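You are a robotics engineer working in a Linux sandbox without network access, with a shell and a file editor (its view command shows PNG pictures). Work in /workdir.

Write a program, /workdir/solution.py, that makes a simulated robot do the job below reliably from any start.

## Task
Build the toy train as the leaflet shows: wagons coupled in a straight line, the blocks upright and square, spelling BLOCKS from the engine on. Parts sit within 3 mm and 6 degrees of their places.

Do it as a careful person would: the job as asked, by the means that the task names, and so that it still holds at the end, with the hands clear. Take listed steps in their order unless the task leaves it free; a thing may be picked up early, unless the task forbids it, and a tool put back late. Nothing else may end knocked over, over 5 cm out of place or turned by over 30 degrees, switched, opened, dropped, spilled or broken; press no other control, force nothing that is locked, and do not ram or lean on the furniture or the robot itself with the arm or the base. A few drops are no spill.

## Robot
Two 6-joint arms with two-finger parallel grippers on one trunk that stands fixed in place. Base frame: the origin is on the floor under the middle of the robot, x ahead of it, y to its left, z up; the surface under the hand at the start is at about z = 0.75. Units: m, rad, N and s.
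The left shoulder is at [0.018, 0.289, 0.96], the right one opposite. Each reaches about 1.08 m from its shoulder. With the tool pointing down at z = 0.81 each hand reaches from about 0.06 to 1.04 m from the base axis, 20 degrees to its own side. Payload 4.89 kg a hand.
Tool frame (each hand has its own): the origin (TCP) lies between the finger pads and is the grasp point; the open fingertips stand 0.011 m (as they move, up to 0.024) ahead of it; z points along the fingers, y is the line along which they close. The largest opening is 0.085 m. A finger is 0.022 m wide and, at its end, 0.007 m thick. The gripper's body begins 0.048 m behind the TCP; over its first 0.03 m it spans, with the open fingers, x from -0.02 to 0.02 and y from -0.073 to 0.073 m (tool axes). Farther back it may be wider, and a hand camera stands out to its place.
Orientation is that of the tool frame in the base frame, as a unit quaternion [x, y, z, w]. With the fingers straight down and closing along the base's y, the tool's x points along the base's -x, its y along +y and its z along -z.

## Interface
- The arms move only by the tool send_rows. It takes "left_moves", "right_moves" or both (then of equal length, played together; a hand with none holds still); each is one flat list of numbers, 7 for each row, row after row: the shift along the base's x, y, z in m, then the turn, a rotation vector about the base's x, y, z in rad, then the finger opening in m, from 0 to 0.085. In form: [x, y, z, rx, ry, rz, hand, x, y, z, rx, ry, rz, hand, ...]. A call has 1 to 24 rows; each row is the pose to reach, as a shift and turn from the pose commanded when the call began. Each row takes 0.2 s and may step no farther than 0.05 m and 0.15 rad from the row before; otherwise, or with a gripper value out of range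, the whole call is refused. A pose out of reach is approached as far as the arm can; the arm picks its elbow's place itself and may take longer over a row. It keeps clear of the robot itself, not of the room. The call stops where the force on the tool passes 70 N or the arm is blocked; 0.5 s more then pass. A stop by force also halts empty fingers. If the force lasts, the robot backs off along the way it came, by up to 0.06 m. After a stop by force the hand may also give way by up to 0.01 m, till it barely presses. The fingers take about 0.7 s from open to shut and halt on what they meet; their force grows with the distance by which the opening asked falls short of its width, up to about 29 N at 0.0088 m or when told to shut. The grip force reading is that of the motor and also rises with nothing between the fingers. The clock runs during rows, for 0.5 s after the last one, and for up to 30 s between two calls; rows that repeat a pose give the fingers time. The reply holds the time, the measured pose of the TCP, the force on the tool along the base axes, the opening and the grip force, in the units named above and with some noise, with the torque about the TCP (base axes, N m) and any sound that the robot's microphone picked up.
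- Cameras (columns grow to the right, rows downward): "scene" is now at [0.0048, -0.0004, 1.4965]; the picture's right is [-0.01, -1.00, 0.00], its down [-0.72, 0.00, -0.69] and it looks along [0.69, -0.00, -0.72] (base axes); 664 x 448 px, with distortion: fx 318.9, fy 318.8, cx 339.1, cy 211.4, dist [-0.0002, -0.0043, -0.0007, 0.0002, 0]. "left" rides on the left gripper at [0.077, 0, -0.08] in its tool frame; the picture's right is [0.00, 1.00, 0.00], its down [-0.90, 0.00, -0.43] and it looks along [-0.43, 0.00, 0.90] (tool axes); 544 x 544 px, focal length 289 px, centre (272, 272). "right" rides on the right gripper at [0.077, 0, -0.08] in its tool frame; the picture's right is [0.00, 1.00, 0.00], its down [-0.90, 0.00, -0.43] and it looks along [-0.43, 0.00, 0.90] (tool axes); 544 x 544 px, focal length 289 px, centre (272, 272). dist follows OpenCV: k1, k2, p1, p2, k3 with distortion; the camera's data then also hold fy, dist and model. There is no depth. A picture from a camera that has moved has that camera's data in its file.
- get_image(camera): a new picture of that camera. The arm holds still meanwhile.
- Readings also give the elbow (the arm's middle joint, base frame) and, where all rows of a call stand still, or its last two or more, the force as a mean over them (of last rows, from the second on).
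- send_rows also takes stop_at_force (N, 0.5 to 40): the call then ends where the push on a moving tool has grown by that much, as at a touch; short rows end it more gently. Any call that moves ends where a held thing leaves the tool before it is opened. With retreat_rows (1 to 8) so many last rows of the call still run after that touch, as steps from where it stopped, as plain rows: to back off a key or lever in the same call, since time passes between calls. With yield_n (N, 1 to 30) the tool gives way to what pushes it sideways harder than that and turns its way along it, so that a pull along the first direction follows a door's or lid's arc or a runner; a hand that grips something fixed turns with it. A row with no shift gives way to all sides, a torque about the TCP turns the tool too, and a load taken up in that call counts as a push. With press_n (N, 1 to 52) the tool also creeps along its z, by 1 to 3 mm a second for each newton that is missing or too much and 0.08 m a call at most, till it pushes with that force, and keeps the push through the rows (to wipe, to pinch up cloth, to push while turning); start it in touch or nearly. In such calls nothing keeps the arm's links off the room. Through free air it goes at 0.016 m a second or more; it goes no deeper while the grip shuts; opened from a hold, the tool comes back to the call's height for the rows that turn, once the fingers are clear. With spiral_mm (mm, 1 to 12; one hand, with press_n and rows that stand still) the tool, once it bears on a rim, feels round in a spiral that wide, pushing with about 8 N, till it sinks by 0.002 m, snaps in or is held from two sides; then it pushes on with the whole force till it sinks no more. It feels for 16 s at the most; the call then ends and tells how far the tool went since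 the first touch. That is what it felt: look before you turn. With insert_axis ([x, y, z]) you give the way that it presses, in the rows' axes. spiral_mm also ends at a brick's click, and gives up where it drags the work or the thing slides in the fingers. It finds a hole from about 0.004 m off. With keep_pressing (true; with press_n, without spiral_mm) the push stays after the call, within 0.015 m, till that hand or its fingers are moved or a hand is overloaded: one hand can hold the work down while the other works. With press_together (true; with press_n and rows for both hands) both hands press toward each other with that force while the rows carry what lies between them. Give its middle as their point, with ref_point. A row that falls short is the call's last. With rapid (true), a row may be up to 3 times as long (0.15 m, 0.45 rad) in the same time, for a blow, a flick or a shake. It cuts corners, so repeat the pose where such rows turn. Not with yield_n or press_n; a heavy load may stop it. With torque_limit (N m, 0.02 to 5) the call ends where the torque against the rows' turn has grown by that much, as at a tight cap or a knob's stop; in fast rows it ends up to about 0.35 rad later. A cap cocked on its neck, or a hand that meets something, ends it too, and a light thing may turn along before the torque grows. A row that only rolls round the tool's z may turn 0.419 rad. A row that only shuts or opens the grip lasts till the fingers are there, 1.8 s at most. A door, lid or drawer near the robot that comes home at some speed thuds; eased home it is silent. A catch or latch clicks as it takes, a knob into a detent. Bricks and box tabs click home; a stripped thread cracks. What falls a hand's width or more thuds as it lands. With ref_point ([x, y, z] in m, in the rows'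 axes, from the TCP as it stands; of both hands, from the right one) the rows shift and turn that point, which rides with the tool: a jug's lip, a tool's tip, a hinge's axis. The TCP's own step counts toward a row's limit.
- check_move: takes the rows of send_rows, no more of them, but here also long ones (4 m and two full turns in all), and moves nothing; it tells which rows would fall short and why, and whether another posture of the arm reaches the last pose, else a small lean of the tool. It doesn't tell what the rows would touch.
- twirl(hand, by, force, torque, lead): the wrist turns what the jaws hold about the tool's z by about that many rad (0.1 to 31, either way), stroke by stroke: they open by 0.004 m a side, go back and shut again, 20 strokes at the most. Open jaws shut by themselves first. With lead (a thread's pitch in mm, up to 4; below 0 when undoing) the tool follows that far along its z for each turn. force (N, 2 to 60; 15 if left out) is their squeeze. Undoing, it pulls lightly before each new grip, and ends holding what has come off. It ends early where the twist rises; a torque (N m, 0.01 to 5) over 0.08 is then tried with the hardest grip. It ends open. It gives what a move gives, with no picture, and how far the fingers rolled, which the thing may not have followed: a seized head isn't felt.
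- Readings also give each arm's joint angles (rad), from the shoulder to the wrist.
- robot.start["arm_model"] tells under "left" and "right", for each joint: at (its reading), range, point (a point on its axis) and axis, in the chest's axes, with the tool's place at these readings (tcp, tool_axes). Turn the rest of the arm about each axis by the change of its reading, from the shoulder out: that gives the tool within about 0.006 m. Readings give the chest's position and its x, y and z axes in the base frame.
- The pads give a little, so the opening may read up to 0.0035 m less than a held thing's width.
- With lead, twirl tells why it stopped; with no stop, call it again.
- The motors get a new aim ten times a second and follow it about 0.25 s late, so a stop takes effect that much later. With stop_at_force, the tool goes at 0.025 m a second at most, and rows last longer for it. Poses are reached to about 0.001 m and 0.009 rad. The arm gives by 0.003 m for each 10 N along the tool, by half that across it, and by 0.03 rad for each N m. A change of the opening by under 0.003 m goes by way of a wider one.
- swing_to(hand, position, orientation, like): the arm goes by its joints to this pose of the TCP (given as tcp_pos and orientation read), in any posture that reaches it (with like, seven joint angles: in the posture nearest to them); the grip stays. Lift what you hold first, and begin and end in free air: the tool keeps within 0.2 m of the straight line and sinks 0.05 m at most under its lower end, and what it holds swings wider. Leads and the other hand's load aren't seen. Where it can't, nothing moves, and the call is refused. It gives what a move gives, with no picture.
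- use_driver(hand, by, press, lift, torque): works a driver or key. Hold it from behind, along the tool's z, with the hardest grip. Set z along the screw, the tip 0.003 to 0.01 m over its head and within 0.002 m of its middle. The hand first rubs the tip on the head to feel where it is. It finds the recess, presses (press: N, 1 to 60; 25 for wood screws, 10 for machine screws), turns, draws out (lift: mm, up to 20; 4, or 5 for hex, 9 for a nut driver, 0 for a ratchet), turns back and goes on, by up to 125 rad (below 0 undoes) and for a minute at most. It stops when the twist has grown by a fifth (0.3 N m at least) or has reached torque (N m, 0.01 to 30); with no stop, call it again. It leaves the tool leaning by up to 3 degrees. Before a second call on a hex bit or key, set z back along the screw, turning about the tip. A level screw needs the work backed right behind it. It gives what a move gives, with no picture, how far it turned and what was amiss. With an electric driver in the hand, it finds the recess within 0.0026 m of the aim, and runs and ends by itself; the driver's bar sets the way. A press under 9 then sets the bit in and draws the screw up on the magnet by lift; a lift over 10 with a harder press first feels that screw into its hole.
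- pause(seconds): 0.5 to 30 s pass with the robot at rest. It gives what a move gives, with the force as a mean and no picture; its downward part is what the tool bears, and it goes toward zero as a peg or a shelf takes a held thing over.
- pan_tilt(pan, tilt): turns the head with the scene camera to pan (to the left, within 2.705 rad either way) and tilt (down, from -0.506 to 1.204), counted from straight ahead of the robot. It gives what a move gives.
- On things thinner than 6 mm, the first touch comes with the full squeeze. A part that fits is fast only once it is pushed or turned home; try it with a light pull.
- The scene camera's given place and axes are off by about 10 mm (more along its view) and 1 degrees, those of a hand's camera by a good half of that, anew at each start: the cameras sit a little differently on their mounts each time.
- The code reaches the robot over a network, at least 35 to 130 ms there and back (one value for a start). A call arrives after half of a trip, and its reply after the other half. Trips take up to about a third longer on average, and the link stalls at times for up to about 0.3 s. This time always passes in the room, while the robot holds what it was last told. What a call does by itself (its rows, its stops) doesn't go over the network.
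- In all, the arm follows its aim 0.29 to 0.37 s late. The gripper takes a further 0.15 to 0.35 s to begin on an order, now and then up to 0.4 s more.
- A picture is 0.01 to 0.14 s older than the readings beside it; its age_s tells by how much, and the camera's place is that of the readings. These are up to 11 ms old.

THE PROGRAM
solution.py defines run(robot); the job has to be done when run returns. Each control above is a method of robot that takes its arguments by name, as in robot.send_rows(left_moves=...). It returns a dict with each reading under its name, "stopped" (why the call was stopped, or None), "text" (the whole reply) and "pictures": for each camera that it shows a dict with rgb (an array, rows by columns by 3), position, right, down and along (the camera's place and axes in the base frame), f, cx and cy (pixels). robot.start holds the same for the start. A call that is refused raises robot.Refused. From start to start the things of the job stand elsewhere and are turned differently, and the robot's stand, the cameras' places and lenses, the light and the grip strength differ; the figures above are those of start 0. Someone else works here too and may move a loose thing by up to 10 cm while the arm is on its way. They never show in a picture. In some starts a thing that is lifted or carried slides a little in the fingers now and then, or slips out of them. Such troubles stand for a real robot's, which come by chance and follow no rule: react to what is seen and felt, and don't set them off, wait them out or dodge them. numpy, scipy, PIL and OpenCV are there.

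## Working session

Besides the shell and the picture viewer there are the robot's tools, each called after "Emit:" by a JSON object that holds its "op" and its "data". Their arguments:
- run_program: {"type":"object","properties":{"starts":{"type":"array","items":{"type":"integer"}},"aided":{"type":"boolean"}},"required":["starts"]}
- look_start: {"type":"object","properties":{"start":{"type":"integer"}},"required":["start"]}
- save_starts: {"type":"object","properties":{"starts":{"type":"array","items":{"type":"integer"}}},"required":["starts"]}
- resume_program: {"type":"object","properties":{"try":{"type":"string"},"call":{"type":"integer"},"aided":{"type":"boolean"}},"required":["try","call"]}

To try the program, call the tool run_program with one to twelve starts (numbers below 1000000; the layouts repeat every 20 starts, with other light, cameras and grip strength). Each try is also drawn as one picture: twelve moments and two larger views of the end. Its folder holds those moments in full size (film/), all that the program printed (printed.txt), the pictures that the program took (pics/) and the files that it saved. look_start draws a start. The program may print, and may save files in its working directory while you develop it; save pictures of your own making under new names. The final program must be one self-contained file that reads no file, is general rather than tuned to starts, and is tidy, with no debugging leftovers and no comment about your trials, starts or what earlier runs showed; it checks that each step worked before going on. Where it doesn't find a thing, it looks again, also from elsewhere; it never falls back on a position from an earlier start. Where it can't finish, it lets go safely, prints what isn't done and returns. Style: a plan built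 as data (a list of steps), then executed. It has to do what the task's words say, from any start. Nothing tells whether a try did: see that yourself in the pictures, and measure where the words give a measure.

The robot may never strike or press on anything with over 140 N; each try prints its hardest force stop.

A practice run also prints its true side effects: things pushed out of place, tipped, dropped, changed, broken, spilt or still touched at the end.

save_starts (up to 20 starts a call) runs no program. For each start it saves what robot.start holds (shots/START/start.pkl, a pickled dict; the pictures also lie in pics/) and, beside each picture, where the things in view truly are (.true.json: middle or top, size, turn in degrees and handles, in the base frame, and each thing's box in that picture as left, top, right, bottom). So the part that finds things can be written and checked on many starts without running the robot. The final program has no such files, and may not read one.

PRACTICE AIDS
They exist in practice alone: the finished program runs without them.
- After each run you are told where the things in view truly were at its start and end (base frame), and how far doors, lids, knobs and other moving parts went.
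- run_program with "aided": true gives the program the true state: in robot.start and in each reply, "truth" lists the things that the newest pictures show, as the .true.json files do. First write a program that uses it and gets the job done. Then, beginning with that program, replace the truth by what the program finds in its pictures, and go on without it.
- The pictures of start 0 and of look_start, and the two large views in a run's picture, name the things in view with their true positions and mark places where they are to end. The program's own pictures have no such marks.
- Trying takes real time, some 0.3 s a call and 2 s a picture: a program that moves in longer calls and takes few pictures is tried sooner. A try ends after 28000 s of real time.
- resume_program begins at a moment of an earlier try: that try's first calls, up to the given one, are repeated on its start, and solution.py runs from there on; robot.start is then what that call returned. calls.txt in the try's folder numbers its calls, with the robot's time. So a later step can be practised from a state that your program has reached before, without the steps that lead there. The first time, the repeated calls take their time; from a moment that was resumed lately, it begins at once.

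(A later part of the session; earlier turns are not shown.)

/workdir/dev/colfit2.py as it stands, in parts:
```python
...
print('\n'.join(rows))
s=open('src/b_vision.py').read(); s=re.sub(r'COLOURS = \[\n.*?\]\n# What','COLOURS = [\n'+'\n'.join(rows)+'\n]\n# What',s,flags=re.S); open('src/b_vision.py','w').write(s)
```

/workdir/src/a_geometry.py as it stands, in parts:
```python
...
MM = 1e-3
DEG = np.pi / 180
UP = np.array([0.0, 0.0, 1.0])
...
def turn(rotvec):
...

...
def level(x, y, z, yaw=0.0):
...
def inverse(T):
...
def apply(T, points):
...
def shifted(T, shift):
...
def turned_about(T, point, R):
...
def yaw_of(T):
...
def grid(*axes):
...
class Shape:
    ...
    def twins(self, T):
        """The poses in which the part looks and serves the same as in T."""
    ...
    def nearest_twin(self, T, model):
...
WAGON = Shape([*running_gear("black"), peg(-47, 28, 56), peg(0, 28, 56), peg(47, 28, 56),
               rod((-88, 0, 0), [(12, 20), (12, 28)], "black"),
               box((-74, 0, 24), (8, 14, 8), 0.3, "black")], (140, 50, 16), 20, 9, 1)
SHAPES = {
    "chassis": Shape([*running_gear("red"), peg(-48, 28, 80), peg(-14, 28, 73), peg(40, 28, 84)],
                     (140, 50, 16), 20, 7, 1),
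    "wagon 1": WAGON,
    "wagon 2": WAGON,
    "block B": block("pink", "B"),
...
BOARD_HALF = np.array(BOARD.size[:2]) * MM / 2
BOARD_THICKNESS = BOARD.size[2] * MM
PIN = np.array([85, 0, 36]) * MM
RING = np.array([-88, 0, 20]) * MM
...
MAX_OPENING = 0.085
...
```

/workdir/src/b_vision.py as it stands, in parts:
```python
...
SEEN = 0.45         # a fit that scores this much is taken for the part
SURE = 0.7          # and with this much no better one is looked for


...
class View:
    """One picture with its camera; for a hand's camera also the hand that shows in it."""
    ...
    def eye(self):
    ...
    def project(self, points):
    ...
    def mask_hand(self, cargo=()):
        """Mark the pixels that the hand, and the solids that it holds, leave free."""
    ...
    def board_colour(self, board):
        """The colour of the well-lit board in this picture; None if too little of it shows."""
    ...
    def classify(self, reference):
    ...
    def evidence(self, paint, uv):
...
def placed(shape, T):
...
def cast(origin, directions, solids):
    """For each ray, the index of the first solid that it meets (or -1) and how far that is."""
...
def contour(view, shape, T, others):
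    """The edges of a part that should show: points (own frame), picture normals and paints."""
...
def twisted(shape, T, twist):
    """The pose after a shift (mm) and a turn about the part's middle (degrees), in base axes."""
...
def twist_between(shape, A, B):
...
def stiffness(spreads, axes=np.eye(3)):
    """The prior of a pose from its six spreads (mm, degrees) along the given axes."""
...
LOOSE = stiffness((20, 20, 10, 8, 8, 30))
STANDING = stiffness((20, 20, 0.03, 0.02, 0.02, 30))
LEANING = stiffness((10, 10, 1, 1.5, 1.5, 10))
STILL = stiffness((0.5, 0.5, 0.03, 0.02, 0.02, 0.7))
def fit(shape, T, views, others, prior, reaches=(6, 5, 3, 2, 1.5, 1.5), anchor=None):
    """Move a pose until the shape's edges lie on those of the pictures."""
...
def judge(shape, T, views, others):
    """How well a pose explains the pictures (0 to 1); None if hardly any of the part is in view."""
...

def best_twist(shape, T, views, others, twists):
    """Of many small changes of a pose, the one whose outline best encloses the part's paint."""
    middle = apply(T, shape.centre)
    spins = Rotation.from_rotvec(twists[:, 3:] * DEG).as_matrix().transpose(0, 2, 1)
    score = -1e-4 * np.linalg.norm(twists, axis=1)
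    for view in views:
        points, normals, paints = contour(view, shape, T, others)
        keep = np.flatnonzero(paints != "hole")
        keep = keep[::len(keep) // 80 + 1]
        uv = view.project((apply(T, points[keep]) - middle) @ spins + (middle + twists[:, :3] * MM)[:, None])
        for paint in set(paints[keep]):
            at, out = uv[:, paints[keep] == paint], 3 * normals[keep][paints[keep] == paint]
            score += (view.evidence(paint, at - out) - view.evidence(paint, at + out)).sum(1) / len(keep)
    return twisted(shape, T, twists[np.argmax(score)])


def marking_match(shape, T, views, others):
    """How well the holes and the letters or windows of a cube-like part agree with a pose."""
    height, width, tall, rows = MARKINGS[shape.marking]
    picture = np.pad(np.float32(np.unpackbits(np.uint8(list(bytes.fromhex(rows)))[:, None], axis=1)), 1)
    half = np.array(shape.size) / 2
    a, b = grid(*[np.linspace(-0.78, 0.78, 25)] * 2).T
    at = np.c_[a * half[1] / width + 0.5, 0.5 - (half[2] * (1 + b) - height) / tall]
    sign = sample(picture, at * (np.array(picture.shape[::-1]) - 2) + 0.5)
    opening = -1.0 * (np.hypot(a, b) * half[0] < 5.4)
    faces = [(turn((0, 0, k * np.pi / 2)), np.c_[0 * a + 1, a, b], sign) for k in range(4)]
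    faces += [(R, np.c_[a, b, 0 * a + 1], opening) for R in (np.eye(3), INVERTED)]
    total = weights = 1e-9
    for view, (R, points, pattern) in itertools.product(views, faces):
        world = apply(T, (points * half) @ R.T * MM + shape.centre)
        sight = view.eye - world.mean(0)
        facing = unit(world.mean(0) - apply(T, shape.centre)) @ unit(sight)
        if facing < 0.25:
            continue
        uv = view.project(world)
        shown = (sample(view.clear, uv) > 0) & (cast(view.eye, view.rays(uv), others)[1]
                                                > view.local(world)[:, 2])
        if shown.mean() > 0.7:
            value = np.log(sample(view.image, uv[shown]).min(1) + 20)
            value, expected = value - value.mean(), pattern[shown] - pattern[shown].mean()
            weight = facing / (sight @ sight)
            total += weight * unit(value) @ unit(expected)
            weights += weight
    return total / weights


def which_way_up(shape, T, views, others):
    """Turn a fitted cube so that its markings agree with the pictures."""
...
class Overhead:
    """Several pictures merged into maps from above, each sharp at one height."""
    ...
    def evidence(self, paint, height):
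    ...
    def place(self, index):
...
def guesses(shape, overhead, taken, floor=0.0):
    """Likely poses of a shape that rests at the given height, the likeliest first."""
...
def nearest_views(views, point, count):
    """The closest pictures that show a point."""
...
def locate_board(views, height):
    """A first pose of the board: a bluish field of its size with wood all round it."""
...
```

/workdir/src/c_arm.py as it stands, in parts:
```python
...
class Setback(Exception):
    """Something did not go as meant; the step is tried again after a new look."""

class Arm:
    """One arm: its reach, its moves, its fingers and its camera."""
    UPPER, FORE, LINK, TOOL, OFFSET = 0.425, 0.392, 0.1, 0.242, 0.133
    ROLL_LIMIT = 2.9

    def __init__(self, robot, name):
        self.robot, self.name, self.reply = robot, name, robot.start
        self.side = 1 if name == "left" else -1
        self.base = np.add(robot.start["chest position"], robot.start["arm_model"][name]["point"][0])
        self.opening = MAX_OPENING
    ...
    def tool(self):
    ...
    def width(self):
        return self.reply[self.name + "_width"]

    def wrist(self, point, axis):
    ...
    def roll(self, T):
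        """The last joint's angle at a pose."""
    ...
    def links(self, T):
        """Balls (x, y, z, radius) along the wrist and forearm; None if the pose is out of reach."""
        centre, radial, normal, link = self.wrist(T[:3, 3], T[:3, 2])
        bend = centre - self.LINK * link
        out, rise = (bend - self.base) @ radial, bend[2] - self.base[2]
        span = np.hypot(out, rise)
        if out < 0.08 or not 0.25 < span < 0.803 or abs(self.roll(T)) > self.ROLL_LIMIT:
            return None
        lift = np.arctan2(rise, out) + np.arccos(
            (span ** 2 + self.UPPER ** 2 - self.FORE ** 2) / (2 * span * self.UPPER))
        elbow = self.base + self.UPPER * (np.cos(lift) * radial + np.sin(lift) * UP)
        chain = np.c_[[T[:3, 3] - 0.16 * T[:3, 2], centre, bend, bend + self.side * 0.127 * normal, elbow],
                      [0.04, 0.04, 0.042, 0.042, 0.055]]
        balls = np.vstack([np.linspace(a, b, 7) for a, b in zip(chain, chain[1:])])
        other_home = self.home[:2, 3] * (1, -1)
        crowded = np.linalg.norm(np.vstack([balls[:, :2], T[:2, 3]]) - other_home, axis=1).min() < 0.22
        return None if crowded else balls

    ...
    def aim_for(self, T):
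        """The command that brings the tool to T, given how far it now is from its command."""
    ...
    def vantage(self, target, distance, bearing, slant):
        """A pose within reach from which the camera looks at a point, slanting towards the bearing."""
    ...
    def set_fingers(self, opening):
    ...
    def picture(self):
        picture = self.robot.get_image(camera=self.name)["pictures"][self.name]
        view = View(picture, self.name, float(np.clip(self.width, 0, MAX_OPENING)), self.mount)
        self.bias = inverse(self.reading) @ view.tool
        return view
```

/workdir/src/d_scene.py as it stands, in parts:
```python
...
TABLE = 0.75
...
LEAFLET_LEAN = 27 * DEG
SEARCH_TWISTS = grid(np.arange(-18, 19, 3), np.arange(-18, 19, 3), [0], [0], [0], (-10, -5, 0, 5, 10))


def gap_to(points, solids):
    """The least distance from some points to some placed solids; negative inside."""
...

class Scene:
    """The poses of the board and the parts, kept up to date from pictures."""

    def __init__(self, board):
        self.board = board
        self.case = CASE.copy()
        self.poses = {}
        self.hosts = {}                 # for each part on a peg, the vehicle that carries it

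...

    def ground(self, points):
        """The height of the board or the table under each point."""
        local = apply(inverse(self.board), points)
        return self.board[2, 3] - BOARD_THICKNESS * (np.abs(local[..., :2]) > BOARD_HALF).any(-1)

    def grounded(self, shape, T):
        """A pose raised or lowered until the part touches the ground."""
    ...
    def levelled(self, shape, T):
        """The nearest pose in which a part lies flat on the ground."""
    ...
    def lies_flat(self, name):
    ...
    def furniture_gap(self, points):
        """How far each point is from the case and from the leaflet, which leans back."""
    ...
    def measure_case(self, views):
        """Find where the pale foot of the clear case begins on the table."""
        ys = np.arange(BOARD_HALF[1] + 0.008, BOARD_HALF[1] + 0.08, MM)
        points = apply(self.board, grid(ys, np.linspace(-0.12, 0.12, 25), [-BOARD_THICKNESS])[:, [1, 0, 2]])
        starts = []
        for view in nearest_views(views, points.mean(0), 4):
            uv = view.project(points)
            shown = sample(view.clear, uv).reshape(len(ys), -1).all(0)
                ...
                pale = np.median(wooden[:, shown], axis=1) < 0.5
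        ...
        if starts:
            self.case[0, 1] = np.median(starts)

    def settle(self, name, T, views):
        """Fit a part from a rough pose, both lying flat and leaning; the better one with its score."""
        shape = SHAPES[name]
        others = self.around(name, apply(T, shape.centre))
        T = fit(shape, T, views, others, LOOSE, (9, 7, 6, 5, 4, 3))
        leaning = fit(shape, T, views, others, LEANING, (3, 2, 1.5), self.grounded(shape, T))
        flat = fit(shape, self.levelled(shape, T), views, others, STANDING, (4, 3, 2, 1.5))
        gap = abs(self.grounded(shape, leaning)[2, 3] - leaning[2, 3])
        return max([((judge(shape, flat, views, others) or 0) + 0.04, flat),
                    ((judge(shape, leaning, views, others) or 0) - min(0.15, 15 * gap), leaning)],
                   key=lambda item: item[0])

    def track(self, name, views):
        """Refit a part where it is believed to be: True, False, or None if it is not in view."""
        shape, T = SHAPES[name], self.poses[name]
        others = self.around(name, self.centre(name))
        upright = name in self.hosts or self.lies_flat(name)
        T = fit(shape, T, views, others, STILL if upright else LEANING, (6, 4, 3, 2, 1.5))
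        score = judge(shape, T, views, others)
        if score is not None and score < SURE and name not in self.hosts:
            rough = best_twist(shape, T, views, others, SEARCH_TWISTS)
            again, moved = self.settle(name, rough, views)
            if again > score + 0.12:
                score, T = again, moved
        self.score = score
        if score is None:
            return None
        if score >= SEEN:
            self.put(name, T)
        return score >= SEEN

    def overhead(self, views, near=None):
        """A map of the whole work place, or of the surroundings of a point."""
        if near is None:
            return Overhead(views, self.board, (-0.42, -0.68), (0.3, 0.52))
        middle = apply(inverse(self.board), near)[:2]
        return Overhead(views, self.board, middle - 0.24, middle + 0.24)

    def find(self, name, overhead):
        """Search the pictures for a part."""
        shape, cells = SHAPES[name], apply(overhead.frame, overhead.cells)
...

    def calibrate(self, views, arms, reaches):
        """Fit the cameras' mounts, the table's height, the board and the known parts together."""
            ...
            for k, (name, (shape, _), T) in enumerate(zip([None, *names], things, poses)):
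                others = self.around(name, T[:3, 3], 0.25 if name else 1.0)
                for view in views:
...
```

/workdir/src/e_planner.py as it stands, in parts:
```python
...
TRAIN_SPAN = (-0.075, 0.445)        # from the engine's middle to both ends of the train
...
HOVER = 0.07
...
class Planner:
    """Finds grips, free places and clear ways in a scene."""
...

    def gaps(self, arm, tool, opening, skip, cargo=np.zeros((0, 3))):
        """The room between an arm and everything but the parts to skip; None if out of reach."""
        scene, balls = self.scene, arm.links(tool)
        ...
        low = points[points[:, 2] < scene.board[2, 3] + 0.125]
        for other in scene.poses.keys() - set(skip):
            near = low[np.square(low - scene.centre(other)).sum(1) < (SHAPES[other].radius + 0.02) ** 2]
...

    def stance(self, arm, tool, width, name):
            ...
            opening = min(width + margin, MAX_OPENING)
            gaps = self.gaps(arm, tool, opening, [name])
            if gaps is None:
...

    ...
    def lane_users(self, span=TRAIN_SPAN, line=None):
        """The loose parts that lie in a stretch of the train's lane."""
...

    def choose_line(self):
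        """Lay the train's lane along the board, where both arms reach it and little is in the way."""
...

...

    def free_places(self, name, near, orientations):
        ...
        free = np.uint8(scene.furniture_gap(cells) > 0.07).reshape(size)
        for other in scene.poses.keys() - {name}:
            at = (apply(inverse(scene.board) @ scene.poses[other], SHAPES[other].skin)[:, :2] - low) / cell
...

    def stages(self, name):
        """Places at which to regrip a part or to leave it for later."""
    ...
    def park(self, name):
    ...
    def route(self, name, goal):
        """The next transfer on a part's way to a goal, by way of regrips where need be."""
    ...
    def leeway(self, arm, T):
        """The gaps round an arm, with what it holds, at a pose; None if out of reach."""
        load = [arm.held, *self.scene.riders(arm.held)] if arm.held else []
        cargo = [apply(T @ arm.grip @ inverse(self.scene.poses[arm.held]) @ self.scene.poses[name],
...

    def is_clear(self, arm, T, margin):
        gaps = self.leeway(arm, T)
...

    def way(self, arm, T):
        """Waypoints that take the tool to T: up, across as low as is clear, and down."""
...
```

View /workdir/pics/m.png

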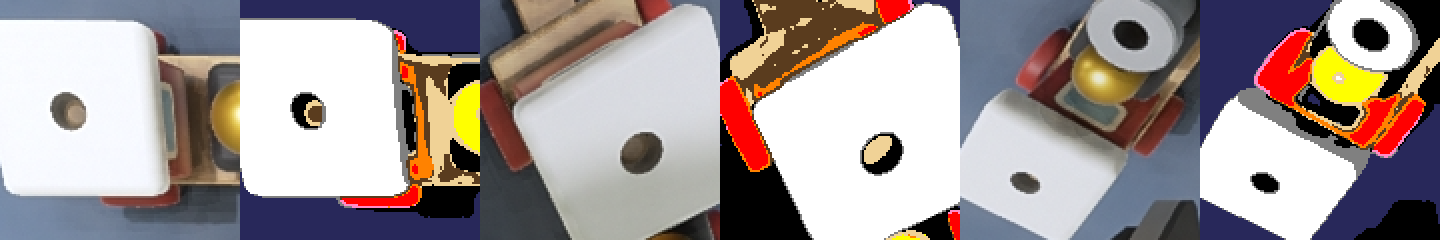

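```bash
cd /workdir && cp -r src src_v1 && python3 - <<'E'
p='src/b_vision.py'; s=open(p).read()
a=s.index('def best_twist'); b=s.index('def marking_match')
s=s[:a]+'''def best_twist(shape, T, views, others, twists):
    """Of many small changes of a pose, the one whose outline best encloses the part's paint."""
    middle = apply(T, shape.centre)
    spins = Rotation.from_rotvec(twists[:, 3:] * DEG).as_matrix().transpose(0, 2, 1)
    score = -1e-4 * np.linalg.norm(twists, axis=1)
    for view in views:
        points, normals, paints = contour(view, shape, T, others)
        keep = np.flatnonzero(paints != "hole")
        keep = keep[::len(keep) // 80 + 1]
        uv = view.project((apply(T, points[keep]) - middle) @ spins + (middle + twists[:, :3] * MM)[:, None])
        for paint in set(paints[keep]):
            at, out = uv[:, paints[keep] == paint], 3 * normals[keep][paints[keep] == paint]
            score += (view.evidence(paint, at - out) - view.evidence(paint, at + out)).sum(1) / (len(keep) + 5)
    return score.max(), twisted(shape, T, twists[np.argmax(score)])


'''+s[b:]
s=s.replace('''SURE = 0.7          # and with this much no better one is looked for
''','''SURE = 0.7          # with this much no better one is looked for
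GONE = 0.2          # with less, even a part that was on a peg is no longer there
''')
open(p,'w').write(s)

p='src/d_scene.py'; s=open(p).read()
s=s.replace('''SEARCH_TWISTS = grid(np.arange(-18, 19, 3), np.arange(-18, 19, 3), [0], [0], [0], (-10, -5, 0, 5, 10))
''','''SLIDES = grid(np.arange(-18, 19, 3), np.arange(-18, 19, 3), [0], [0], [0], (-10, -5, 0, 5, 10))
SHIFTS = grid(*[np.arange(-16, 17, 4)] * 3, [0], [0], [0])
TUMBLES = [np.eye(3)] + [turn(tilt * DEG * turn(bearing * DEG * UP)[0])
                         for tilt in (20, 40) for bearing in range(0, 360, 45)]
''')
a=s.index('        self.hosts = {}'); b=s.index('    def ground(self')
s=s[:a]+'''        self.seats = {}                 # for each part on a peg, the vehicle and its pose on it

    def centre(self, name):
        return apply(self.poses[name], SHAPES[name].centre)

    def load(self, name, T):
        """The poses of the parts on a vehicle's pegs, if it stood at T."""
        return {rider: T @ seat for rider, (host, seat) in self.seats.items() if host == name}

    def put(self, name, T, host=None):
        """Note a part's pose, and the vehicle that carries it; its own load goes along."""
        self.poses.update({name: T, **self.load(name, T)})
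        self.seats.pop(name, None)
        if host:
            self.seats[name] = (host, inverse(self.poses[host]) @ T)

    def forget(self, name):
        for part in (name, *self.load(name, np.eye(4))):
            self.poses.pop(part, None)
        self.seats.pop(name, None)

    def around(self, name, T, reach=0.25):
        """The solids of the other parts near a part at T."""
        return [piece for other, P in {**self.poses, **self.load(name, T)}.items()
                if other != name and np.linalg.norm(P[:3, 3] - T[:3, 3]) < reach
                for piece in placed(SHAPES[other], P)]

    def topmost(self, name):
        """The part that has to come off first if this one is to be lifted; itself if it is free."""
        feet = {other: apply(T, RING if SHAPES[other] is WAGON else SHAPES[other].centre)
                for other, T in self.poses.items()}
        while True:
            del feet[name]
            solids = placed(SHAPES[name], self.poses[name])
            above = [other for other, foot in feet.items() if cast(foot, -UP[None], solids)[0][0] >= 0]
            if not above:
                return name
            name = above[-1]

'''+s[b:]
a=s.index('    def settle(self'); b=s.index('    def calibrate(self')
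s=s[:a]+'''    def settle(self, name, T, views):
        """Fit a part from a rough pose, both lying flat and leaning; the better one with its score."""
        shape = SHAPES[name]
        T = fit(shape, T, views, self.around(name, T), LOOSE, (9, 7, 6, 5, 4, 3))
        others, on_ground = self.around(name, T), self.grounded(shape, T)
        flat = fit(shape, self.levelled(shape, T), views, others, STANDING, (4, 3, 2, 1.5))
        leaning = fit(shape, T, views, others, LEANING, (3, 2, 1.5),
                      on_ground if T[2, 3] - on_ground[2, 3] < 5 * MM else T)
        unsupported = min(abs(self.grounded(shape, leaning)[2, 3] - leaning[2, 3]),
                          max(0.0, gap_to(apply(leaning, shape.skin), others)))
        return max([((judge(shape, flat, views, others) or 0) + 0.04, flat),
                    ((judge(shape, leaning, views, others) or 0) - min(0.15, 15 * unsupported), leaning)],
                   key=lambda item: item[0])

    def track(self, name, views):
        """Refit a part where it is believed to be: True, False, or None if the pictures do not tell."""
        shape, T = SHAPES[name], self.poses[name]
        host, others = self.seats.get(name, [None])[0], self.around(name, T)
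        T = fit(shape, T, views, others, STILL if host or self.lies_flat(name) else LEANING, (6, 4, 3, 2, 1.5))
        score = judge(shape, T, views, others)
        if score is None:
            return None
        if score < SURE and not host:
            again, moved = self.settle(name, best_twist(shape, T, views, others, SLIDES)[1], views)
            if again > score + 0.12:
                score, T = again, moved
        if score >= SEEN:
            self.put(name, T, host)
            return True
        return None if host and (score > GONE or self.topmost(name) != name) else False

    def overhead(self, views, near=None):
        """A map of the whole work place, or of the surroundings of a point."""
        if near is None:
            return Overhead(views, self.board, (-0.42, -0.68), (0.3, 0.52))
        middle = apply(inverse(self.board), near)[:2]
        return Overhead(views, self.board, middle - 0.24, middle + 0.24)

    def taken(self, overhead, counts):
        """The cells of a map that the furniture and some solids of the known parts cover."""
        taken = self.furniture_gap(apply(overhead.frame, overhead.cells)) < 0.016
        taken = np.uint8(taken).reshape(overhead.size)
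        for name, T in self.poses.items():
            for solid in filter(counts, SHAPES[name].solids):
                body = apply(inverse(overhead.frame) @ T, solid.vertices)
                corners = ((body[:, :2] - overhead.low) / overhead.CELL).round().astype(np.int32)[:, ::-1]
                cv2.fillConvexPoly(taken, cv2.convexHull(corners.copy()), 1)
        return taken > 0

    def lying_poses(self, name, overhead):
        """Rough poses in which a part may lie on the ground."""
        shape = SHAPES[name]
        for T in distinct(shape, guesses(shape, overhead, self.taken(overhead, bool)))[:8]:
            views = nearest_views(overhead.views, apply(T, shape.centre), 5)
            yield self.grounded(shape, best_twist(shape, self.grounded(shape, T), views, [], SLIDES)[1])

    def tumbled_poses(self, name, overhead):
        """Rough poses in which a part may lie on or against other parts."""
        shape = SHAPES[name]
        taken = self.taken(overhead, lambda solid: solid.paint == shape.solids[0].paint and not shape.is_vehicle)
        rated = []
        for floor in (0.012, 0.036, 0.064):
            for T in distinct(shape, guesses(shape, overhead, taken, floor))[:3]:
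                middle = apply(T, shape.centre)
                views = nearest_views(overhead.views, middle, 3)
                rated += [best_twist(shape, turned_about(T, middle, T[:3, :3] @ R @ T[:3, :3].T
                                                         if T[2, 2] > 0.9 else R), views, [], SHIFTS)
                          for R in TUMBLES]
        yield from distinct(shape, [T for _, T in sorted(rated, key=lambda item: -item[0])], 6)[:10]

    def find(self, name, overhead, tumbled):
        """Search the pictures for a part on the ground, and if it may have tumbled, anywhere."""
        shape, best = SHAPES[name], (SEEN, None, [])
        starts = itertools.chain(self.lying_poses(name, overhead),
                                 self.tumbled_poses(name, overhead) if tumbled else ())
        for count, T in enumerate(starts):
            views = nearest_views(overhead.views, apply(T, shape.centre), 5)
            score, T = self.settle(name, T, views)
            bodies = [(solid, P) for other, P in self.poses.items() for solid in SHAPES[other].solids[:1]]
            if score > best[0] and gap_to(apply(T, shape.skin), bodies) > -4 * MM:
                best = (score, T, views)
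            if best[0] > SURE and count >= shape.is_vehicle:
                break
        _, T, views = best
        if T is None:
            return
        if shape.marking:
            T = self.settle(name, which_way_up(shape, T, views, self.around(name, T)), views)[1]
        if shape.symmetry == 0:
            T = T @ level(0, 0, 0, np.arctan2(T[2, 1], T[2, 0]))
        if shape.two_sided:
            T = max(shape.twins(T), key=lambda P: P[2, 2])
        self.put(name, T)

'''+s[b:]
s=s.replace("others = self.around(name, T[:3, 3], 0.25 if name else 1.0)","others = self.around(name, T, 0.25 if name else 1.0)")
s=s.replace('''class Scene:''','''def distinct(shape, poses, most=3):
    """Some poses without those that repeat an earlier one, and with only so many at one place."""
    kept = []
    for T in poses:
        near = [twist for twist in (twist_between(shape, T, P) for P in kept) if np.linalg.norm(twist[:3]) < 30]
        if len(near) < most and all(np.abs(twist[3:]).max() > 25 for twist in near):
            kept.append(T)
    return kept


class Scene:''')
s=s.replace("self.case[0, 1] = np.median(starts)","self.case[0, 1] = np.median(starts) - 4 * MM")
open(p,'w').write(s)

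p='src/c_arm.py'; s=open(p).read()
s=s.replace('''class Arm:
''','''class Impasse(Exception):
    """Trying again would not help."""


class Arm:
''')
s=s.replace("[0.04, 0.04, 0.042, 0.042, 0.055]","[0.04, 0.042, 0.047, 0.047, 0.058]")
open(p,'w').write(s)

p='src/e_planner.py'; s=open(p).read()
a=s.index('        load = [arm.held'); b=s.index('    def is_clear')
s=s[:a]+'''        if not arm.held:
            return self.gaps(arm, T, arm.opening)
        return self.gaps(arm, T, arm.width, arm.held, apply(T @ arm.grip, SHAPES[arm.held].skin))

'''+s[b:]
s=s.replace('''def gaps(self, arm, tool, opening, skip, cargo=np.zeros((0, 3))):
        """The room between an arm and everything but the parts to skip; None if out of reach."""''','''def gaps(self, arm, tool, opening, name=None, cargo=np.zeros((0, 3))):
        """The room between an arm and everything but the named part; None if out of reach."""''')
s=s.replace("scene.poses.keys() - set(skip)","scene.poses.keys() - {name}").replace("self.gaps(arm, tool, opening, [name])","self.gaps(arm, tool, opening, name)")
s=s.replace('''    def choose_line(self):''','''    def suits(self, line):
        """Whether a train behind an engine at this pose would stand on the board and within reach."""
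        corners = apply(line, grid(TRAIN_SPAN, (-0.036, 0.036), [0]))
        return ((np.abs(apply(inverse(self.scene.board), corners)[:, :2]) < BOARD_HALF).all()
                and np.abs(corners[:, 0] - 0.6).max() < 0.24 and self.scene.furniture_gap(corners).min() > 0.06)

    def choose_line(self):''')
open(p,'w').write(s)
E
cat > src/f_builder.py <<'E'


# ---------------------------------------------------------------- the plan

@dataclass(frozen=True)
class Step:
    """One thing to do. A part's place is given in the frame of a vehicle, its host."""
    action: str
    part: str = ""
    host: str = ""
    x: float = 0                # the place along the host, mm
    z: float = 0                # the height of the part's underside there, mm
    entry: float = 0            # how far the part goes down over its peg or pin, mm

    def __str__(self):
        return f"{self.action} {self.part}".strip()


PLAN = [
    Step("survey"),
    Step("stand", "chassis"),
    Step("mount", "boiler", "chassis", x=-31, z=28, entry=52),
    Step("mount", "cab", "chassis", x=40, z=28, entry=56),
    Step("mount", "funnel", "chassis", x=-48, z=62, entry=18),
    Step("mount", "dome", "chassis", x=-14, z=62, entry=11),
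    Step("mount", "roof", "chassis", x=40, z=74, entry=10),
    Step("couple", "wagon 1", "chassis", entry=16),
    Step("couple", "wagon 2", "wagon 1", entry=16),
    Step("mount", "block B", "wagon 1", x=-47, z=28, entry=28),
    Step("mount", "block L", "wagon 1", x=0, z=28, entry=28),
    Step("mount", "block O", "wagon 1", x=47, z=28, entry=28),
    Step("mount", "block C", "wagon 2", x=-47, z=28, entry=28),
    Step("mount", "block K", "wagon 2", x=0, z=28, entry=28),
    Step("mount", "block S", "wagon 2", x=47, z=28, entry=28),
    Step("inspect"),
    Step("straighten", "wagon 1", "chassis", x=173),
    Step("straighten", "wagon 2", "chassis", x=346),
]
# Each hand's pictures of the work place: the point looked at (board frame, y towards the hand's
# side), and the bearing and slant of the look in degrees.
SURVEY = [(0.0, 0.24, 0, 15), (0.03, 0.02, -20, 42), (0.0, 0.28, 80, 32),
          (0.0, 0.04, -80, 34), (-0.08, 0.25, -140, 14), (0.08, 0.22, 25, 40)]
OUTER_PEGS = np.array([(-47, 0, 0), (47, 0, 0)]) * MM
TOUCH = 6                       # N
TRIES = 24                      # transfers and setbacks for one step


# ---------------------------------------------------------------- carrying it out

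class Builder:
    """Carries out steps: looks, picks, puts, checks, and recovers from setbacks."""

    def __init__(self, robot):
        self.robot = robot
        self.arms = [Arm(robot, "left"), Arm(robot, "right")]
        self.scene = self.planner = None
        self.focus = None               # where the last thing was done
        self.inspected = False          # nothing was handled since the train was looked over

    # ------------------------------------------------------------ moving and looking

    def travel(self, arm, T):
        """Bring a tool to a pose through free air, with the other arm out of the way."""
        for other in self.arms:
            if other is not arm and not other.resting:
                self.go(other, *self.planner.way(other, other.home))
        self.go(arm, *self.planner.way(arm, T))

    def go(self, arm, *waypoints, **options):
        stopped = arm.move(*waypoints, **options)
        if stopped:
            raise Setback(f"the {arm.name} arm {stopped}")

    def approach(self, arm, T):
        """Bring a tool exactly to a pose close by, ready to stop at a touch."""
        self.go(arm, arm.aim_for(T), stride=0.01, stop_at_force=TOUCH)

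    def look(self, arm):
        view = arm.picture()
        colour = view.board_colour(self.scene.board)
        if colour is not None:
            arm.colour = colour
        if arm.colour is None:
            raise Setback(f"the {arm.name} camera does not see the board")
        view.classify(arm.colour)
        if arm.held:
            self.measure_grip(arm, view)
            view.mask_hand(placed(SHAPES[arm.held], view.tool @ arm.grip))
        return view

    def measure_grip(self, arm, view):
        """See how the held part lies in the fingers now."""
        shape, axes = SHAPES[arm.held], view.tool[:3, :3]
        expected = view.tool @ arm.grip
        T = fit(shape, expected, [view], [], stiffness((1, 0.4, 1, 0.6, 1, 0.6), axes), (5, 4, 3, 2, 2))
        score = judge(shape, T, [view], []) or 0
        if score < 0.85:
            slides = grid(np.arange(-14, 15, 2), [0], np.arange(-8, 21, 2), [0], np.arange(-36, 37, 6), [0])
            rough = best_twist(shape, expected, [view], [], slides @ np.kron(np.eye(2), axes.T))[1]
            for start in (expected, rough):
                slid = fit(shape, start, [view], [], stiffness((4, 0.4, 4, 0.6, 5, 0.6), axes), (9, 7, 5, 3, 2, 2))
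                again = judge(shape, slid, [view], []) or 0
                if again > score + 0.06:
                    score, T = again, slid
        if score < 0.3:
            raise Setback(f"the {arm.held} is not seen in the fingers")
        arm.grip = inverse(view.tool) @ T
        self.scene.put(arm.held, T)

    def look_from(self, arm, target, distance, bearing, slant):
        """A picture of a point, from farther off where there is no room; none if out of reach."""
        arm.opening = MAX_OPENING
        for farther in np.arange(0, 0.25, 0.03):
            T = arm.vantage(target, distance + farther, bearing * DEG * arm.side, slant * DEG)
            if T is not None and self.planner.is_clear(arm, T, 0.04):
                self.travel(arm, T)
                return [self.look(arm)]
        return []

    def look_everywhere(self, offset=(0, 0)):
        board = self.scene.board
        return [view for arm in self.arms for x, y, bearing, slant in SURVEY
                for view in self.look_from(arm, apply(board, (x + offset[0], (y + offset[1]) * arm.side, 0)),
                                           0.42, bearing, slant)]

    def look_around(self, point):
        """A few close pictures of one place."""
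        arm = self.arm_for(point)
        return [view for bearing, slant in ((0, 20), (60, 35), (-50, 30))
                for view in self.look_from(arm, point, 0.3, bearing, slant)]

    def arm_for(self, point):
        return max(self.arms, key=lambda arm: arm.side * point[1] + 0.2 * (not arm.resting))

    def take_stock(self, views, near=None):
        """Check the known parts against pictures, and search these for the missing ones."""
        scene = self.scene
        for name in SHAPES:
            if name in scene.poses and scene.track(name, nearest_views(views, scene.centre(name), 4)) is False:
                scene.forget(name)
        overhead = scene.overhead(views, near)
        for tumbled, name in itertools.product((False, True), SHAPES):
            if name not in scene.poses:
                scene.find(name, overhead, tumbled)

    def search(self, names):
        """Look again, and from other places, until the named parts are known."""
        for offset in ((0, 0), (-0.14, 0.08), (0.06, -0.1), None):
            missing = [name for name in names if name not in self.scene.poses]
            if not missing:
                return
            if offset is None:
                raise Impasse("not found: " + ", ".join(missing))
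            self.take_stock(self.look_everywhere(offset))

    # ------------------------------------------------------------ picking and putting

    def grasp(self, name, move):
        """Close the fingers on a part; returns its pose in the tool frame."""
        arm, scene, shape = move.arm, self.scene, SHAPES[name]
        planned = scene.poses[name]
        self.focus, self.inspected = scene.centre(name), False
        arm.opening = move.pick.opening
        self.travel(arm, shifted(planned @ move.hold, HOVER * UP))
        if scene.track(name, [self.look(arm)]) is False:
            scene.forget(name)
            raise Setback(f"the {name} is not where it was")
        found = shape.nearest_twin(scene.poses[name], planned)
        if np.abs(twist_between(shape, planned, found)).max() > 5:
            raise Setback(f"the {name} has moved")
        for height in (HOVER / 2, 0):
            self.approach(arm, shifted(found @ move.hold, height * UP))
        arm.set_fingers(move.width - 0.014)
        if abs(arm.width - move.width + 0.0015) > 0.005:
            raise Setback(f"the fingers did not close on the {name}")
        # The pads centre and square the part, but leave it where it is along them.
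        twist = twist_between(shape, inverse(move.hold), inverse(arm.tool) @ found)
        return twisted(shape, inverse(move.hold), twist * (1, 0, 1, 0, 1, 0))

    def pick(self, name, move):
        arm = move.arm
        arm.held, arm.grip = name, self.grasp(name, move)
        self.scene.put(name, arm.tool @ arm.grip)
        self.go(arm, shifted(arm.aim, HOVER * UP))
        self.look(arm)

    def put(self, move, step=None):
        """Set the held part down at the transfer's target, or at its place in the train."""
        arm, scene = move.arm, self.scene
        name, shape = arm.held, SHAPES[arm.held]
        entry, host = (step.entry * MM, step.host) if step else (0, "")

        def goal():
            T = shape.nearest_twin(self.goal(step), move.target) if host else move.target
            return shape.nearest_twin(T, T @ move.hold @ arm.grip) if shape.symmetry == 0 else T

        def tool_at(height):
            return shifted(goal() @ inverse(arm.grip), height * UP)

        def is_lined_up():
            self.look(arm)
            error = twist_between(shape, scene.poses[name], shape.nearest_twin(goal(), scene.poses[name]))
            return np.hypot(*error[:2]) < 1.2 and np.abs(error[3:]).max() < 1.5

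        hover = max(entry + 0.04, 0.06)
        self.travel(arm, tool_at(hover))
        self.focus = goal()[:3, 3]
        for _ in range(5):
            view = self.look(arm)
            if host and scene.track(host, [view]) is False:
                raise Setback(f"the {host} is not where it was")
            for _ in range(3 if host else 0):
                self.approach(arm, tool_at(entry + 0.006))
                if is_lined_up():
                    break
                self.go(arm, arm.aim_for(tool_at(entry + 0.018)))
            arm.move(arm.aim_for(tool_at(entry + 0.003)), arm.aim_for(tool_at(-0.003)),
                     stride=0.005, stop_at_force=TOUCH)
            if arm.has_lost_hold:
                raise Setback(f"the {name} slipped out of the fingers")
            if (arm.tool @ arm.grip)[2, 3] - goal()[2, 3] < 0.0025:
                break
            self.go(arm, shifted(arm.aim, (tool_at(hover)[2, 3] - arm.tool[2, 3]) * UP))
        else:
            raise Setback(f"the {name} does not go down to its place")
        scene.put(name, goal(), None if shape.is_vehicle else host)
        self.release(arm, move.put.opening)
        views = [self.look(arm)]
        if host:
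            scene.track(host, views)
        if scene.track(name, views) is False:
            scene.forget(name)
            raise Setback(f"the {name} did not stay where it was put")

    def release(self, arm, opening):
        arm.set_fingers(opening)
        arm.held = None
        self.go(arm, shifted(arm.aim, HOVER * UP))

    def set_aside(self, arm):
        """Put the held part down at a free place, as it lies in the fingers."""
        name, scene, planner = arm.held, self.scene, self.planner
        scene.put(name, arm.tool @ arm.grip)
        hold, options = inverse(arm.grip), []
        for cost, T in planner.stages(name):
            stance = planner.stance(arm, shifted(T @ hold, 0.003 * UP), arm.width, name)
            if stance:
                options.append((cost + stance.cost + abs(stance.roll - arm.roll(arm.aim)), T, stance))
        if not options:
            raise Impasse(f"there is no room for the {name}")
        _, T, stance = min(options, key=lambda option: option[0])
        self.travel(arm, shifted(T @ hold, 0.06 * UP))
        arm.move(arm.aim_for(shifted(T @ hold, -0.01 * UP)), stride=0.005, stop_at_force=TOUCH)
        scene.put(name, T)
        self.release(arm, stance.opening)

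    def free_hands(self):
        """Get both hands empty, open and up."""
        scene = self.scene
        for arm in self.arms:
            if arm.has_lost_hold:
                scene.forget(arm.held)
                arm.held, self.focus = None, np.r_[arm.tool[:2, 3], scene.board[2, 3]]
            if not arm.held and arm.opening < MAX_OPENING:
                arm.set_fingers(max(arm.opening, arm.width + 0.016 * (arm.width > arm.opening + 0.003)))
            if arm.tool[2, 3] < scene.board[2, 3] + 0.15:
                self.go(arm, shifted(arm.aim, (scene.board[2, 3] + 0.15 - arm.tool[2, 3]) * UP))
            if arm.held:
                self.set_aside(arm)

    def recover(self, thoroughly):
        """After a setback: free the hands and see how things now lie."""
        self.free_hands()
        if thoroughly:
            self.take_stock(self.look_everywhere())
        self.take_stock(self.look_around(self.focus), self.focus)

    # ------------------------------------------------------------ the steps

    def survey(self, step):
        """Find the board, calibrate the hand cameras on it, find the parts and choose the line."""
        views = [View(picture, None if camera == "scene" else camera)
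                 for camera, picture in self.robot.start["pictures"].items()]
        board = locate_board(views, TABLE + BOARD_THICKNESS)
        for pan, tilt in ((0, 0.9), (0.4, 0.7), (-0.4, 0.7)):
            if board is None:
                self.robot.pan_tilt(pan=pan, tilt=tilt)
                view = View(self.robot.get_image(camera="scene")["pictures"]["scene"])
                board = locate_board([view], TABLE + BOARD_THICKNESS)
        if board is None:
            raise Impasse("the work board is not in sight")
        self.scene, self.focus = Scene(board), board[:3, 3]
        self.planner = Planner(self.scene, self.arms)
        views = self.look_everywhere()
        self.scene.calibrate(views, self.arms, (24, 20, 14, 10, 6, 4, 3, 2))
        self.scene.measure_case(views)
        self.take_stock(views)
        self.scene.calibrate(views, self.arms, (3, 2, 1.5))
        self.planner.choose_line()

    def transfer(self, step):
        """Move a step's part nearer to its place, or else one part that hinders this."""
        name, scene, planner = step.part, self.scene, self.planner
        self.search([name, step.host] if step.host else [name])
        goal, move = self.goal(step), None
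        hindering = [name] if scene.topmost(name) != name else []
        if SHAPES[name].is_vehicle and not hindering:
            along = apply(inverse(planner.line) @ goal, SHAPES[name].vertices)[:, 0]
            hindering = [other for other in planner.lane_users((along.min(), along.max())) if other != name]
        if not hindering:
            move = planner.route(name, goal)
        for _ in range(4):
            if move:
                hindering = sorted(move.pick.in_the_way | move.put.in_the_way)
            if not hindering:
                break
            moves = [(other, planner.park(other)) for other in map(scene.topmost, hindering)]
            name, move = min(moves, key=lambda item: item[1].cost if item[1] else np.inf)
            hindering = []
        if move is None:
            raise Setback(f"there is no way to take the {name}")
        self.pick(name, move)
        self.put(move, step if move.arrives else None)

    def inspect(self, step):
        """Look the whole train over."""
        points = [apply(self.planner.line, (x, 0, 0.03)) for x in (0.0, 0.173, 0.346)]
        points.sort(key=lambda point: self.arm_for(point).resting)
        self.take_stock([view for point in points for bearing in (-25, 40)
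                         for view in self.look_from(self.arm_for(point), point, 0.25, bearing, 30)])
        self.inspected = True

    def straighten(self, step):
        """Slide a coupled wagon into the engine's line without lifting it."""
        name, goal = step.part, self.goal(step)
        move = self.planner.transfer(name, self.scene.poses[name], [(0, goal)], {})
        if move is None:
            raise Setback(f"there is no way to take the {name}")
        arm, grip = move.arm, self.grasp(name, move)
        for _ in range(6):
            if out_of_line(arm.tool @ grip, goal) < 0.7 * MM:
                break
            self.approach(arm, goal @ inverse(grip))
        self.scene.put(name, self.scene.levelled(WAGON, arm.tool @ grip))
        self.release(arm, move.put.opening)

    def goal(self, step):
        """Where a step's part belongs, given where its host stands."""
        if step.action == "stand":
            return self.planner.line
        host = self.scene.poses[step.host]
        if step.action == "couple":
            return level(*apply(host, PIN * (1, 1, 0)), yaw_of(self.planner.line)) @ level(*-RING[:2], 0)
        return host @ level(step.x * MM, 0, step.z * MM)

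    def is_done(self, step):
        if self.planner is None or self.planner.line is None:
            return False
        if not step.part:
            return step.action == "survey" or self.inspected
        if not {step.part, step.host or step.part} <= self.scene.poses.keys():
            return False
        shape, T, goal = SHAPES[step.part], self.scene.poses[step.part], self.goal(step)
        error = twist_between(shape, shape.nearest_twin(goal, T), T)
        shift, angle = np.linalg.norm(error[:3]), np.linalg.norm(error[3:])
        is_level = abs(error[2]) < 2 and np.hypot(*error[3:5]) < 2
        if step.action == "stand":
            is_loaded = bool(self.scene.load(step.part, T))
            return is_level and ((shift < 12 and angle < 4) or (is_loaded and self.planner.suits(T)))
        if step.action == "couple":
            return is_level and angle < 12 and np.linalg.norm(apply(T, RING) - apply(goal, RING)) < 4 * MM
        if step.action == "mount":
            return shift < 3 and angle < 4
        return out_of_line(T, goal) < 2 * MM

    def open_steps(self, plan):
        """The steps that are not done; what the others have built is to be left alone."""
        undone, built = [], set()
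        for step in plan:
            if not self.is_done(step):
                undone.append(step)
            elif step.part:
                built.add(step.part)
                if step.action == "stand":
                    self.planner.line = self.scene.poses[step.part]
                if step.action == "mount":
                    self.scene.put(step.part, self.scene.poses[step.part], step.host)
        if self.planner:
            self.planner.fixed = built
        return undone

    def carry_out(self, plan):
        """Work at the first open step until there is none."""
        actions = {"survey": self.survey, "stand": self.transfer, "mount": self.transfer,
                   "couple": self.transfer, "inspect": self.inspect, "straighten": self.straighten}
        tries, setbacks, upset = Counter(), Counter(), False
        while undone := self.open_steps(plan):
            step = undone[0]
            tries[step] += 1
            if tries[step] > TRIES:
                raise Impasse(f"too many tries to {step}")
            try:
                if upset and step.action != "survey":
                    self.recover(thoroughly=setbacks[step] % 3 == 2)
                    setbacks[step] += 1
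                else:
                    actions[step.action](step)
                upset = False
            except (Setback, self.robot.Refused) as setback:
                print(f"{step}: {setback}")
                upset = True

    def withdraw(self):
        """Leave the hands empty and clear; a part that can go nowhere else is lowered where it is."""
        for _ in range(3 if self.planner else 0):
            try:
                self.free_hands()
                for arm in self.arms:
                    if not arm.resting:
                        self.go(arm, *self.planner.way(arm, arm.home))
                return
            except (Setback, Impasse, self.robot.Refused) as setback:
                print(f"withdraw: {setback}")
            for arm in self.arms:
                if arm.held:
                    arm.move(shifted(arm.aim, (TABLE - arm.aim[2, 3]) * UP), stride=0.01, stop_at_force=TOUCH)
                    arm.set_fingers(arm.width + 0.016)
                    arm.held = None


def out_of_line(T, goal):
    """How far a wagon's outer pegs stand beside their places."""
    return np.linalg.norm((apply(T, OUTER_PEGS) - apply(goal, OUTER_PEGS))[:, :2], axis=1).max()


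def run(robot):
    builder = Builder(robot)
    try:
        builder.carry_out(PLAN)
    except Impasse as impasse:
        print(f"Giving up: {impasse}")
    finally:
        builder.withdraw()
    undone = builder.open_steps(PLAN)
    print("Not done: " + ", ".join(map(str, undone)) if undone else "The train is built.")
E
python3 - <<'E'
p='/workdir/src/c_arm.py'; s=open(p).read()
s=s.replace('''        return self.reply[self.name + "_width"]
''','''        return float(np.clip(self.reply[self.name + "_width"], 0, MAX_OPENING))

    @property
    def has_lost_hold(self):
        return self.held is not None and self.width < self.opening + 0.003
''')
s=s.replace("View(picture, self.name, float(np.clip(self.width, 0, MAX_OPENING)), self.mount)","View(picture, self.name, self.width, self.mount)")
open(p,'w').write(s)
E
cat dev/t5.py dev/t3.py dev/f.py
```

```text
exec(open('/workdir/dev/lib.py').read())
# planning only, from the true poses of each layout
class R:
    Refused=KeyError
    def __init__(s,st): s.start=st
BOARDS=pickle.load(open('dev/boards.pkl','rb')); BOARDS[10]=BOARDS[10]+[0,.05]
def true_scene(s):
    tr=truth.load(s); st=pickle.load(open(f'shots/{s}/start.pkl','rb'))
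    door=[x for x in tr if 'left door' in x['name']]
    b=BOARDS[s]
    sc=Scene(level(*b,.759)); w=0; sc.case[0,1]=door[0]['centre'][1]-b[1]-.008 if door else .468
    for x in tr:
        k=keyof(x['name']) if 'size' in x else None
        if not k: continue
        if k=='wagon':
            w+=1; k='wagon %d'%w
            if w>2: continue
        sh=SHAPES[k]; mid=(sh.vertices.min(0)+sh.vertices.max(0))/2; Rm=turn(x['yaw']*DEG*UP)
        if x['tilt']>45: Rm=Rm@LYING
        T=pose(x['centre']-Rm@mid,Rm)
        if 0<x['tilt']<45:
            c=np.array(x['centre']); q=c[:2]-b; e=np.abs(q)-BOARD_HALF; d=np.zeros(3); i=np.argmax(e); d[i]=np.sign(q[i])
            T=turned_about(T,c,turn(np.cross(UP,d)*x['tilt']*DEG))
        sc.poses[k]=sc.grounded(sh,T)
    return st,sc
if __name__=='__main__':
  for s in map(int,sys.argv[1:]):
    st,sc=true_scene(s); B=Builder(R(st)); B.scene=sc; B.planner=Planner(sc,B.arms); t=time.time(); B.planner.choose_line(); log=[]
    def pick(name,m):
        tp=angle_between((sc.poses[name]@m.hold)[:3,2],-UP)/DEG; tq=angle_between((m.target@m.hold)[:3,2],-UP)/DEG
        log.append('%s%s:%s %.0f%s'%('' if m.arrives else '*',name.split()[-1],m.arm.name[0],m.cost,'(%.0f,%.0f)'%(tp,tq) if tp+tq>1 else ''))
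        a=m.arm; a.opening=m.pick.opening
        for o in B.arms:
            if o is not a: o.aim=o.home
        T=shifted(sc.poses[name]@m.hold,HOVER*UP); B.planner.way(a,T); a.aim=T; a.held=name; a.opening=0; a.grip=inverse(m.hold); a.reply=dict(a.reply); a.reply[a.name+'_width']=m.width
    def put(m,step=None):
        a=m.arm; T=shifted(m.target@m.hold,((step.entry*MM if step else 0)+.035)*UP); B.planner.way(a,T); a.aim=shifted(m.target@m.hold,HOVER*UP)
        sc.put(a.held,m.target); a.held=None; a.opening=m.put.opening; a.reply[a.name+'_width']=.085
    def recover():
        for a in B.arms: a.held=None
        raise RuntimeError
    B.pick,B.put,B.recover=pick,put,recover; B.search=lambda n:None
    try:
        B.inspect=lambda:None; log.append(str(B.carry_out(PLAN)))
    except RuntimeError: log.append('FAIL')
    print(s,len(sc.poses),'line',B.planner.line[:2,3].round(2),'%.0fs'%(time.time()-t),' '.join(log),flush=True)
exec(open('/workdir/dev/lib.py').read())
for s in map(int,sys.argv[1:]):
    b,out=pickle.load(open(f'runs/005_start{s}/survey.pkl','rb'))
    views=[View(p,h) for h,p in out]; t=time.time()
    for v in views: v.classify(v.board_colour(b))
    sc=Scene(b); arms=[FakeArm('left'),FakeArm('right')]
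    def show(tag): print(tag,'%.1fs'%(time.time()-t),sc.board[:3,3].round(4),round(yaw_of(sc.board)/DEG,2),*[np.r_[a.mount[:3,3]/MM,rotvec_of(a.mount[:3,:3])/DEG].round(2) for a in arms])
    sc.calibrate(views,arms,(24,20,14,10,6,4,3,2)); show('board')
    oh=sc.overhead(views)
    for n in SHAPES:
        t0=time.time(); ok=sc.find(n,oh); print(n,ok and round(sc.score,2),'%.1fs'%(time.time()-t0),end='; ')
    print(); sc.calibrate(views,arms,(3,2,1.5)); show('all')
    print('\n'.join(compare(sc,truth.load(s))))
    save('m',[draw(views[i],[(BOARD,sc.board)]+[(SHAPES[n],T) for n,T in sc.poses.items()],2)[:800] for i in (0,6)],2)
import sys,re
for l in sys.stdin: print(re.sub(r' (?!\*)[^ ]+:[lr] [0-6](\(\d+,\d+\))?(?= |$)','',l.rstrip()))
```

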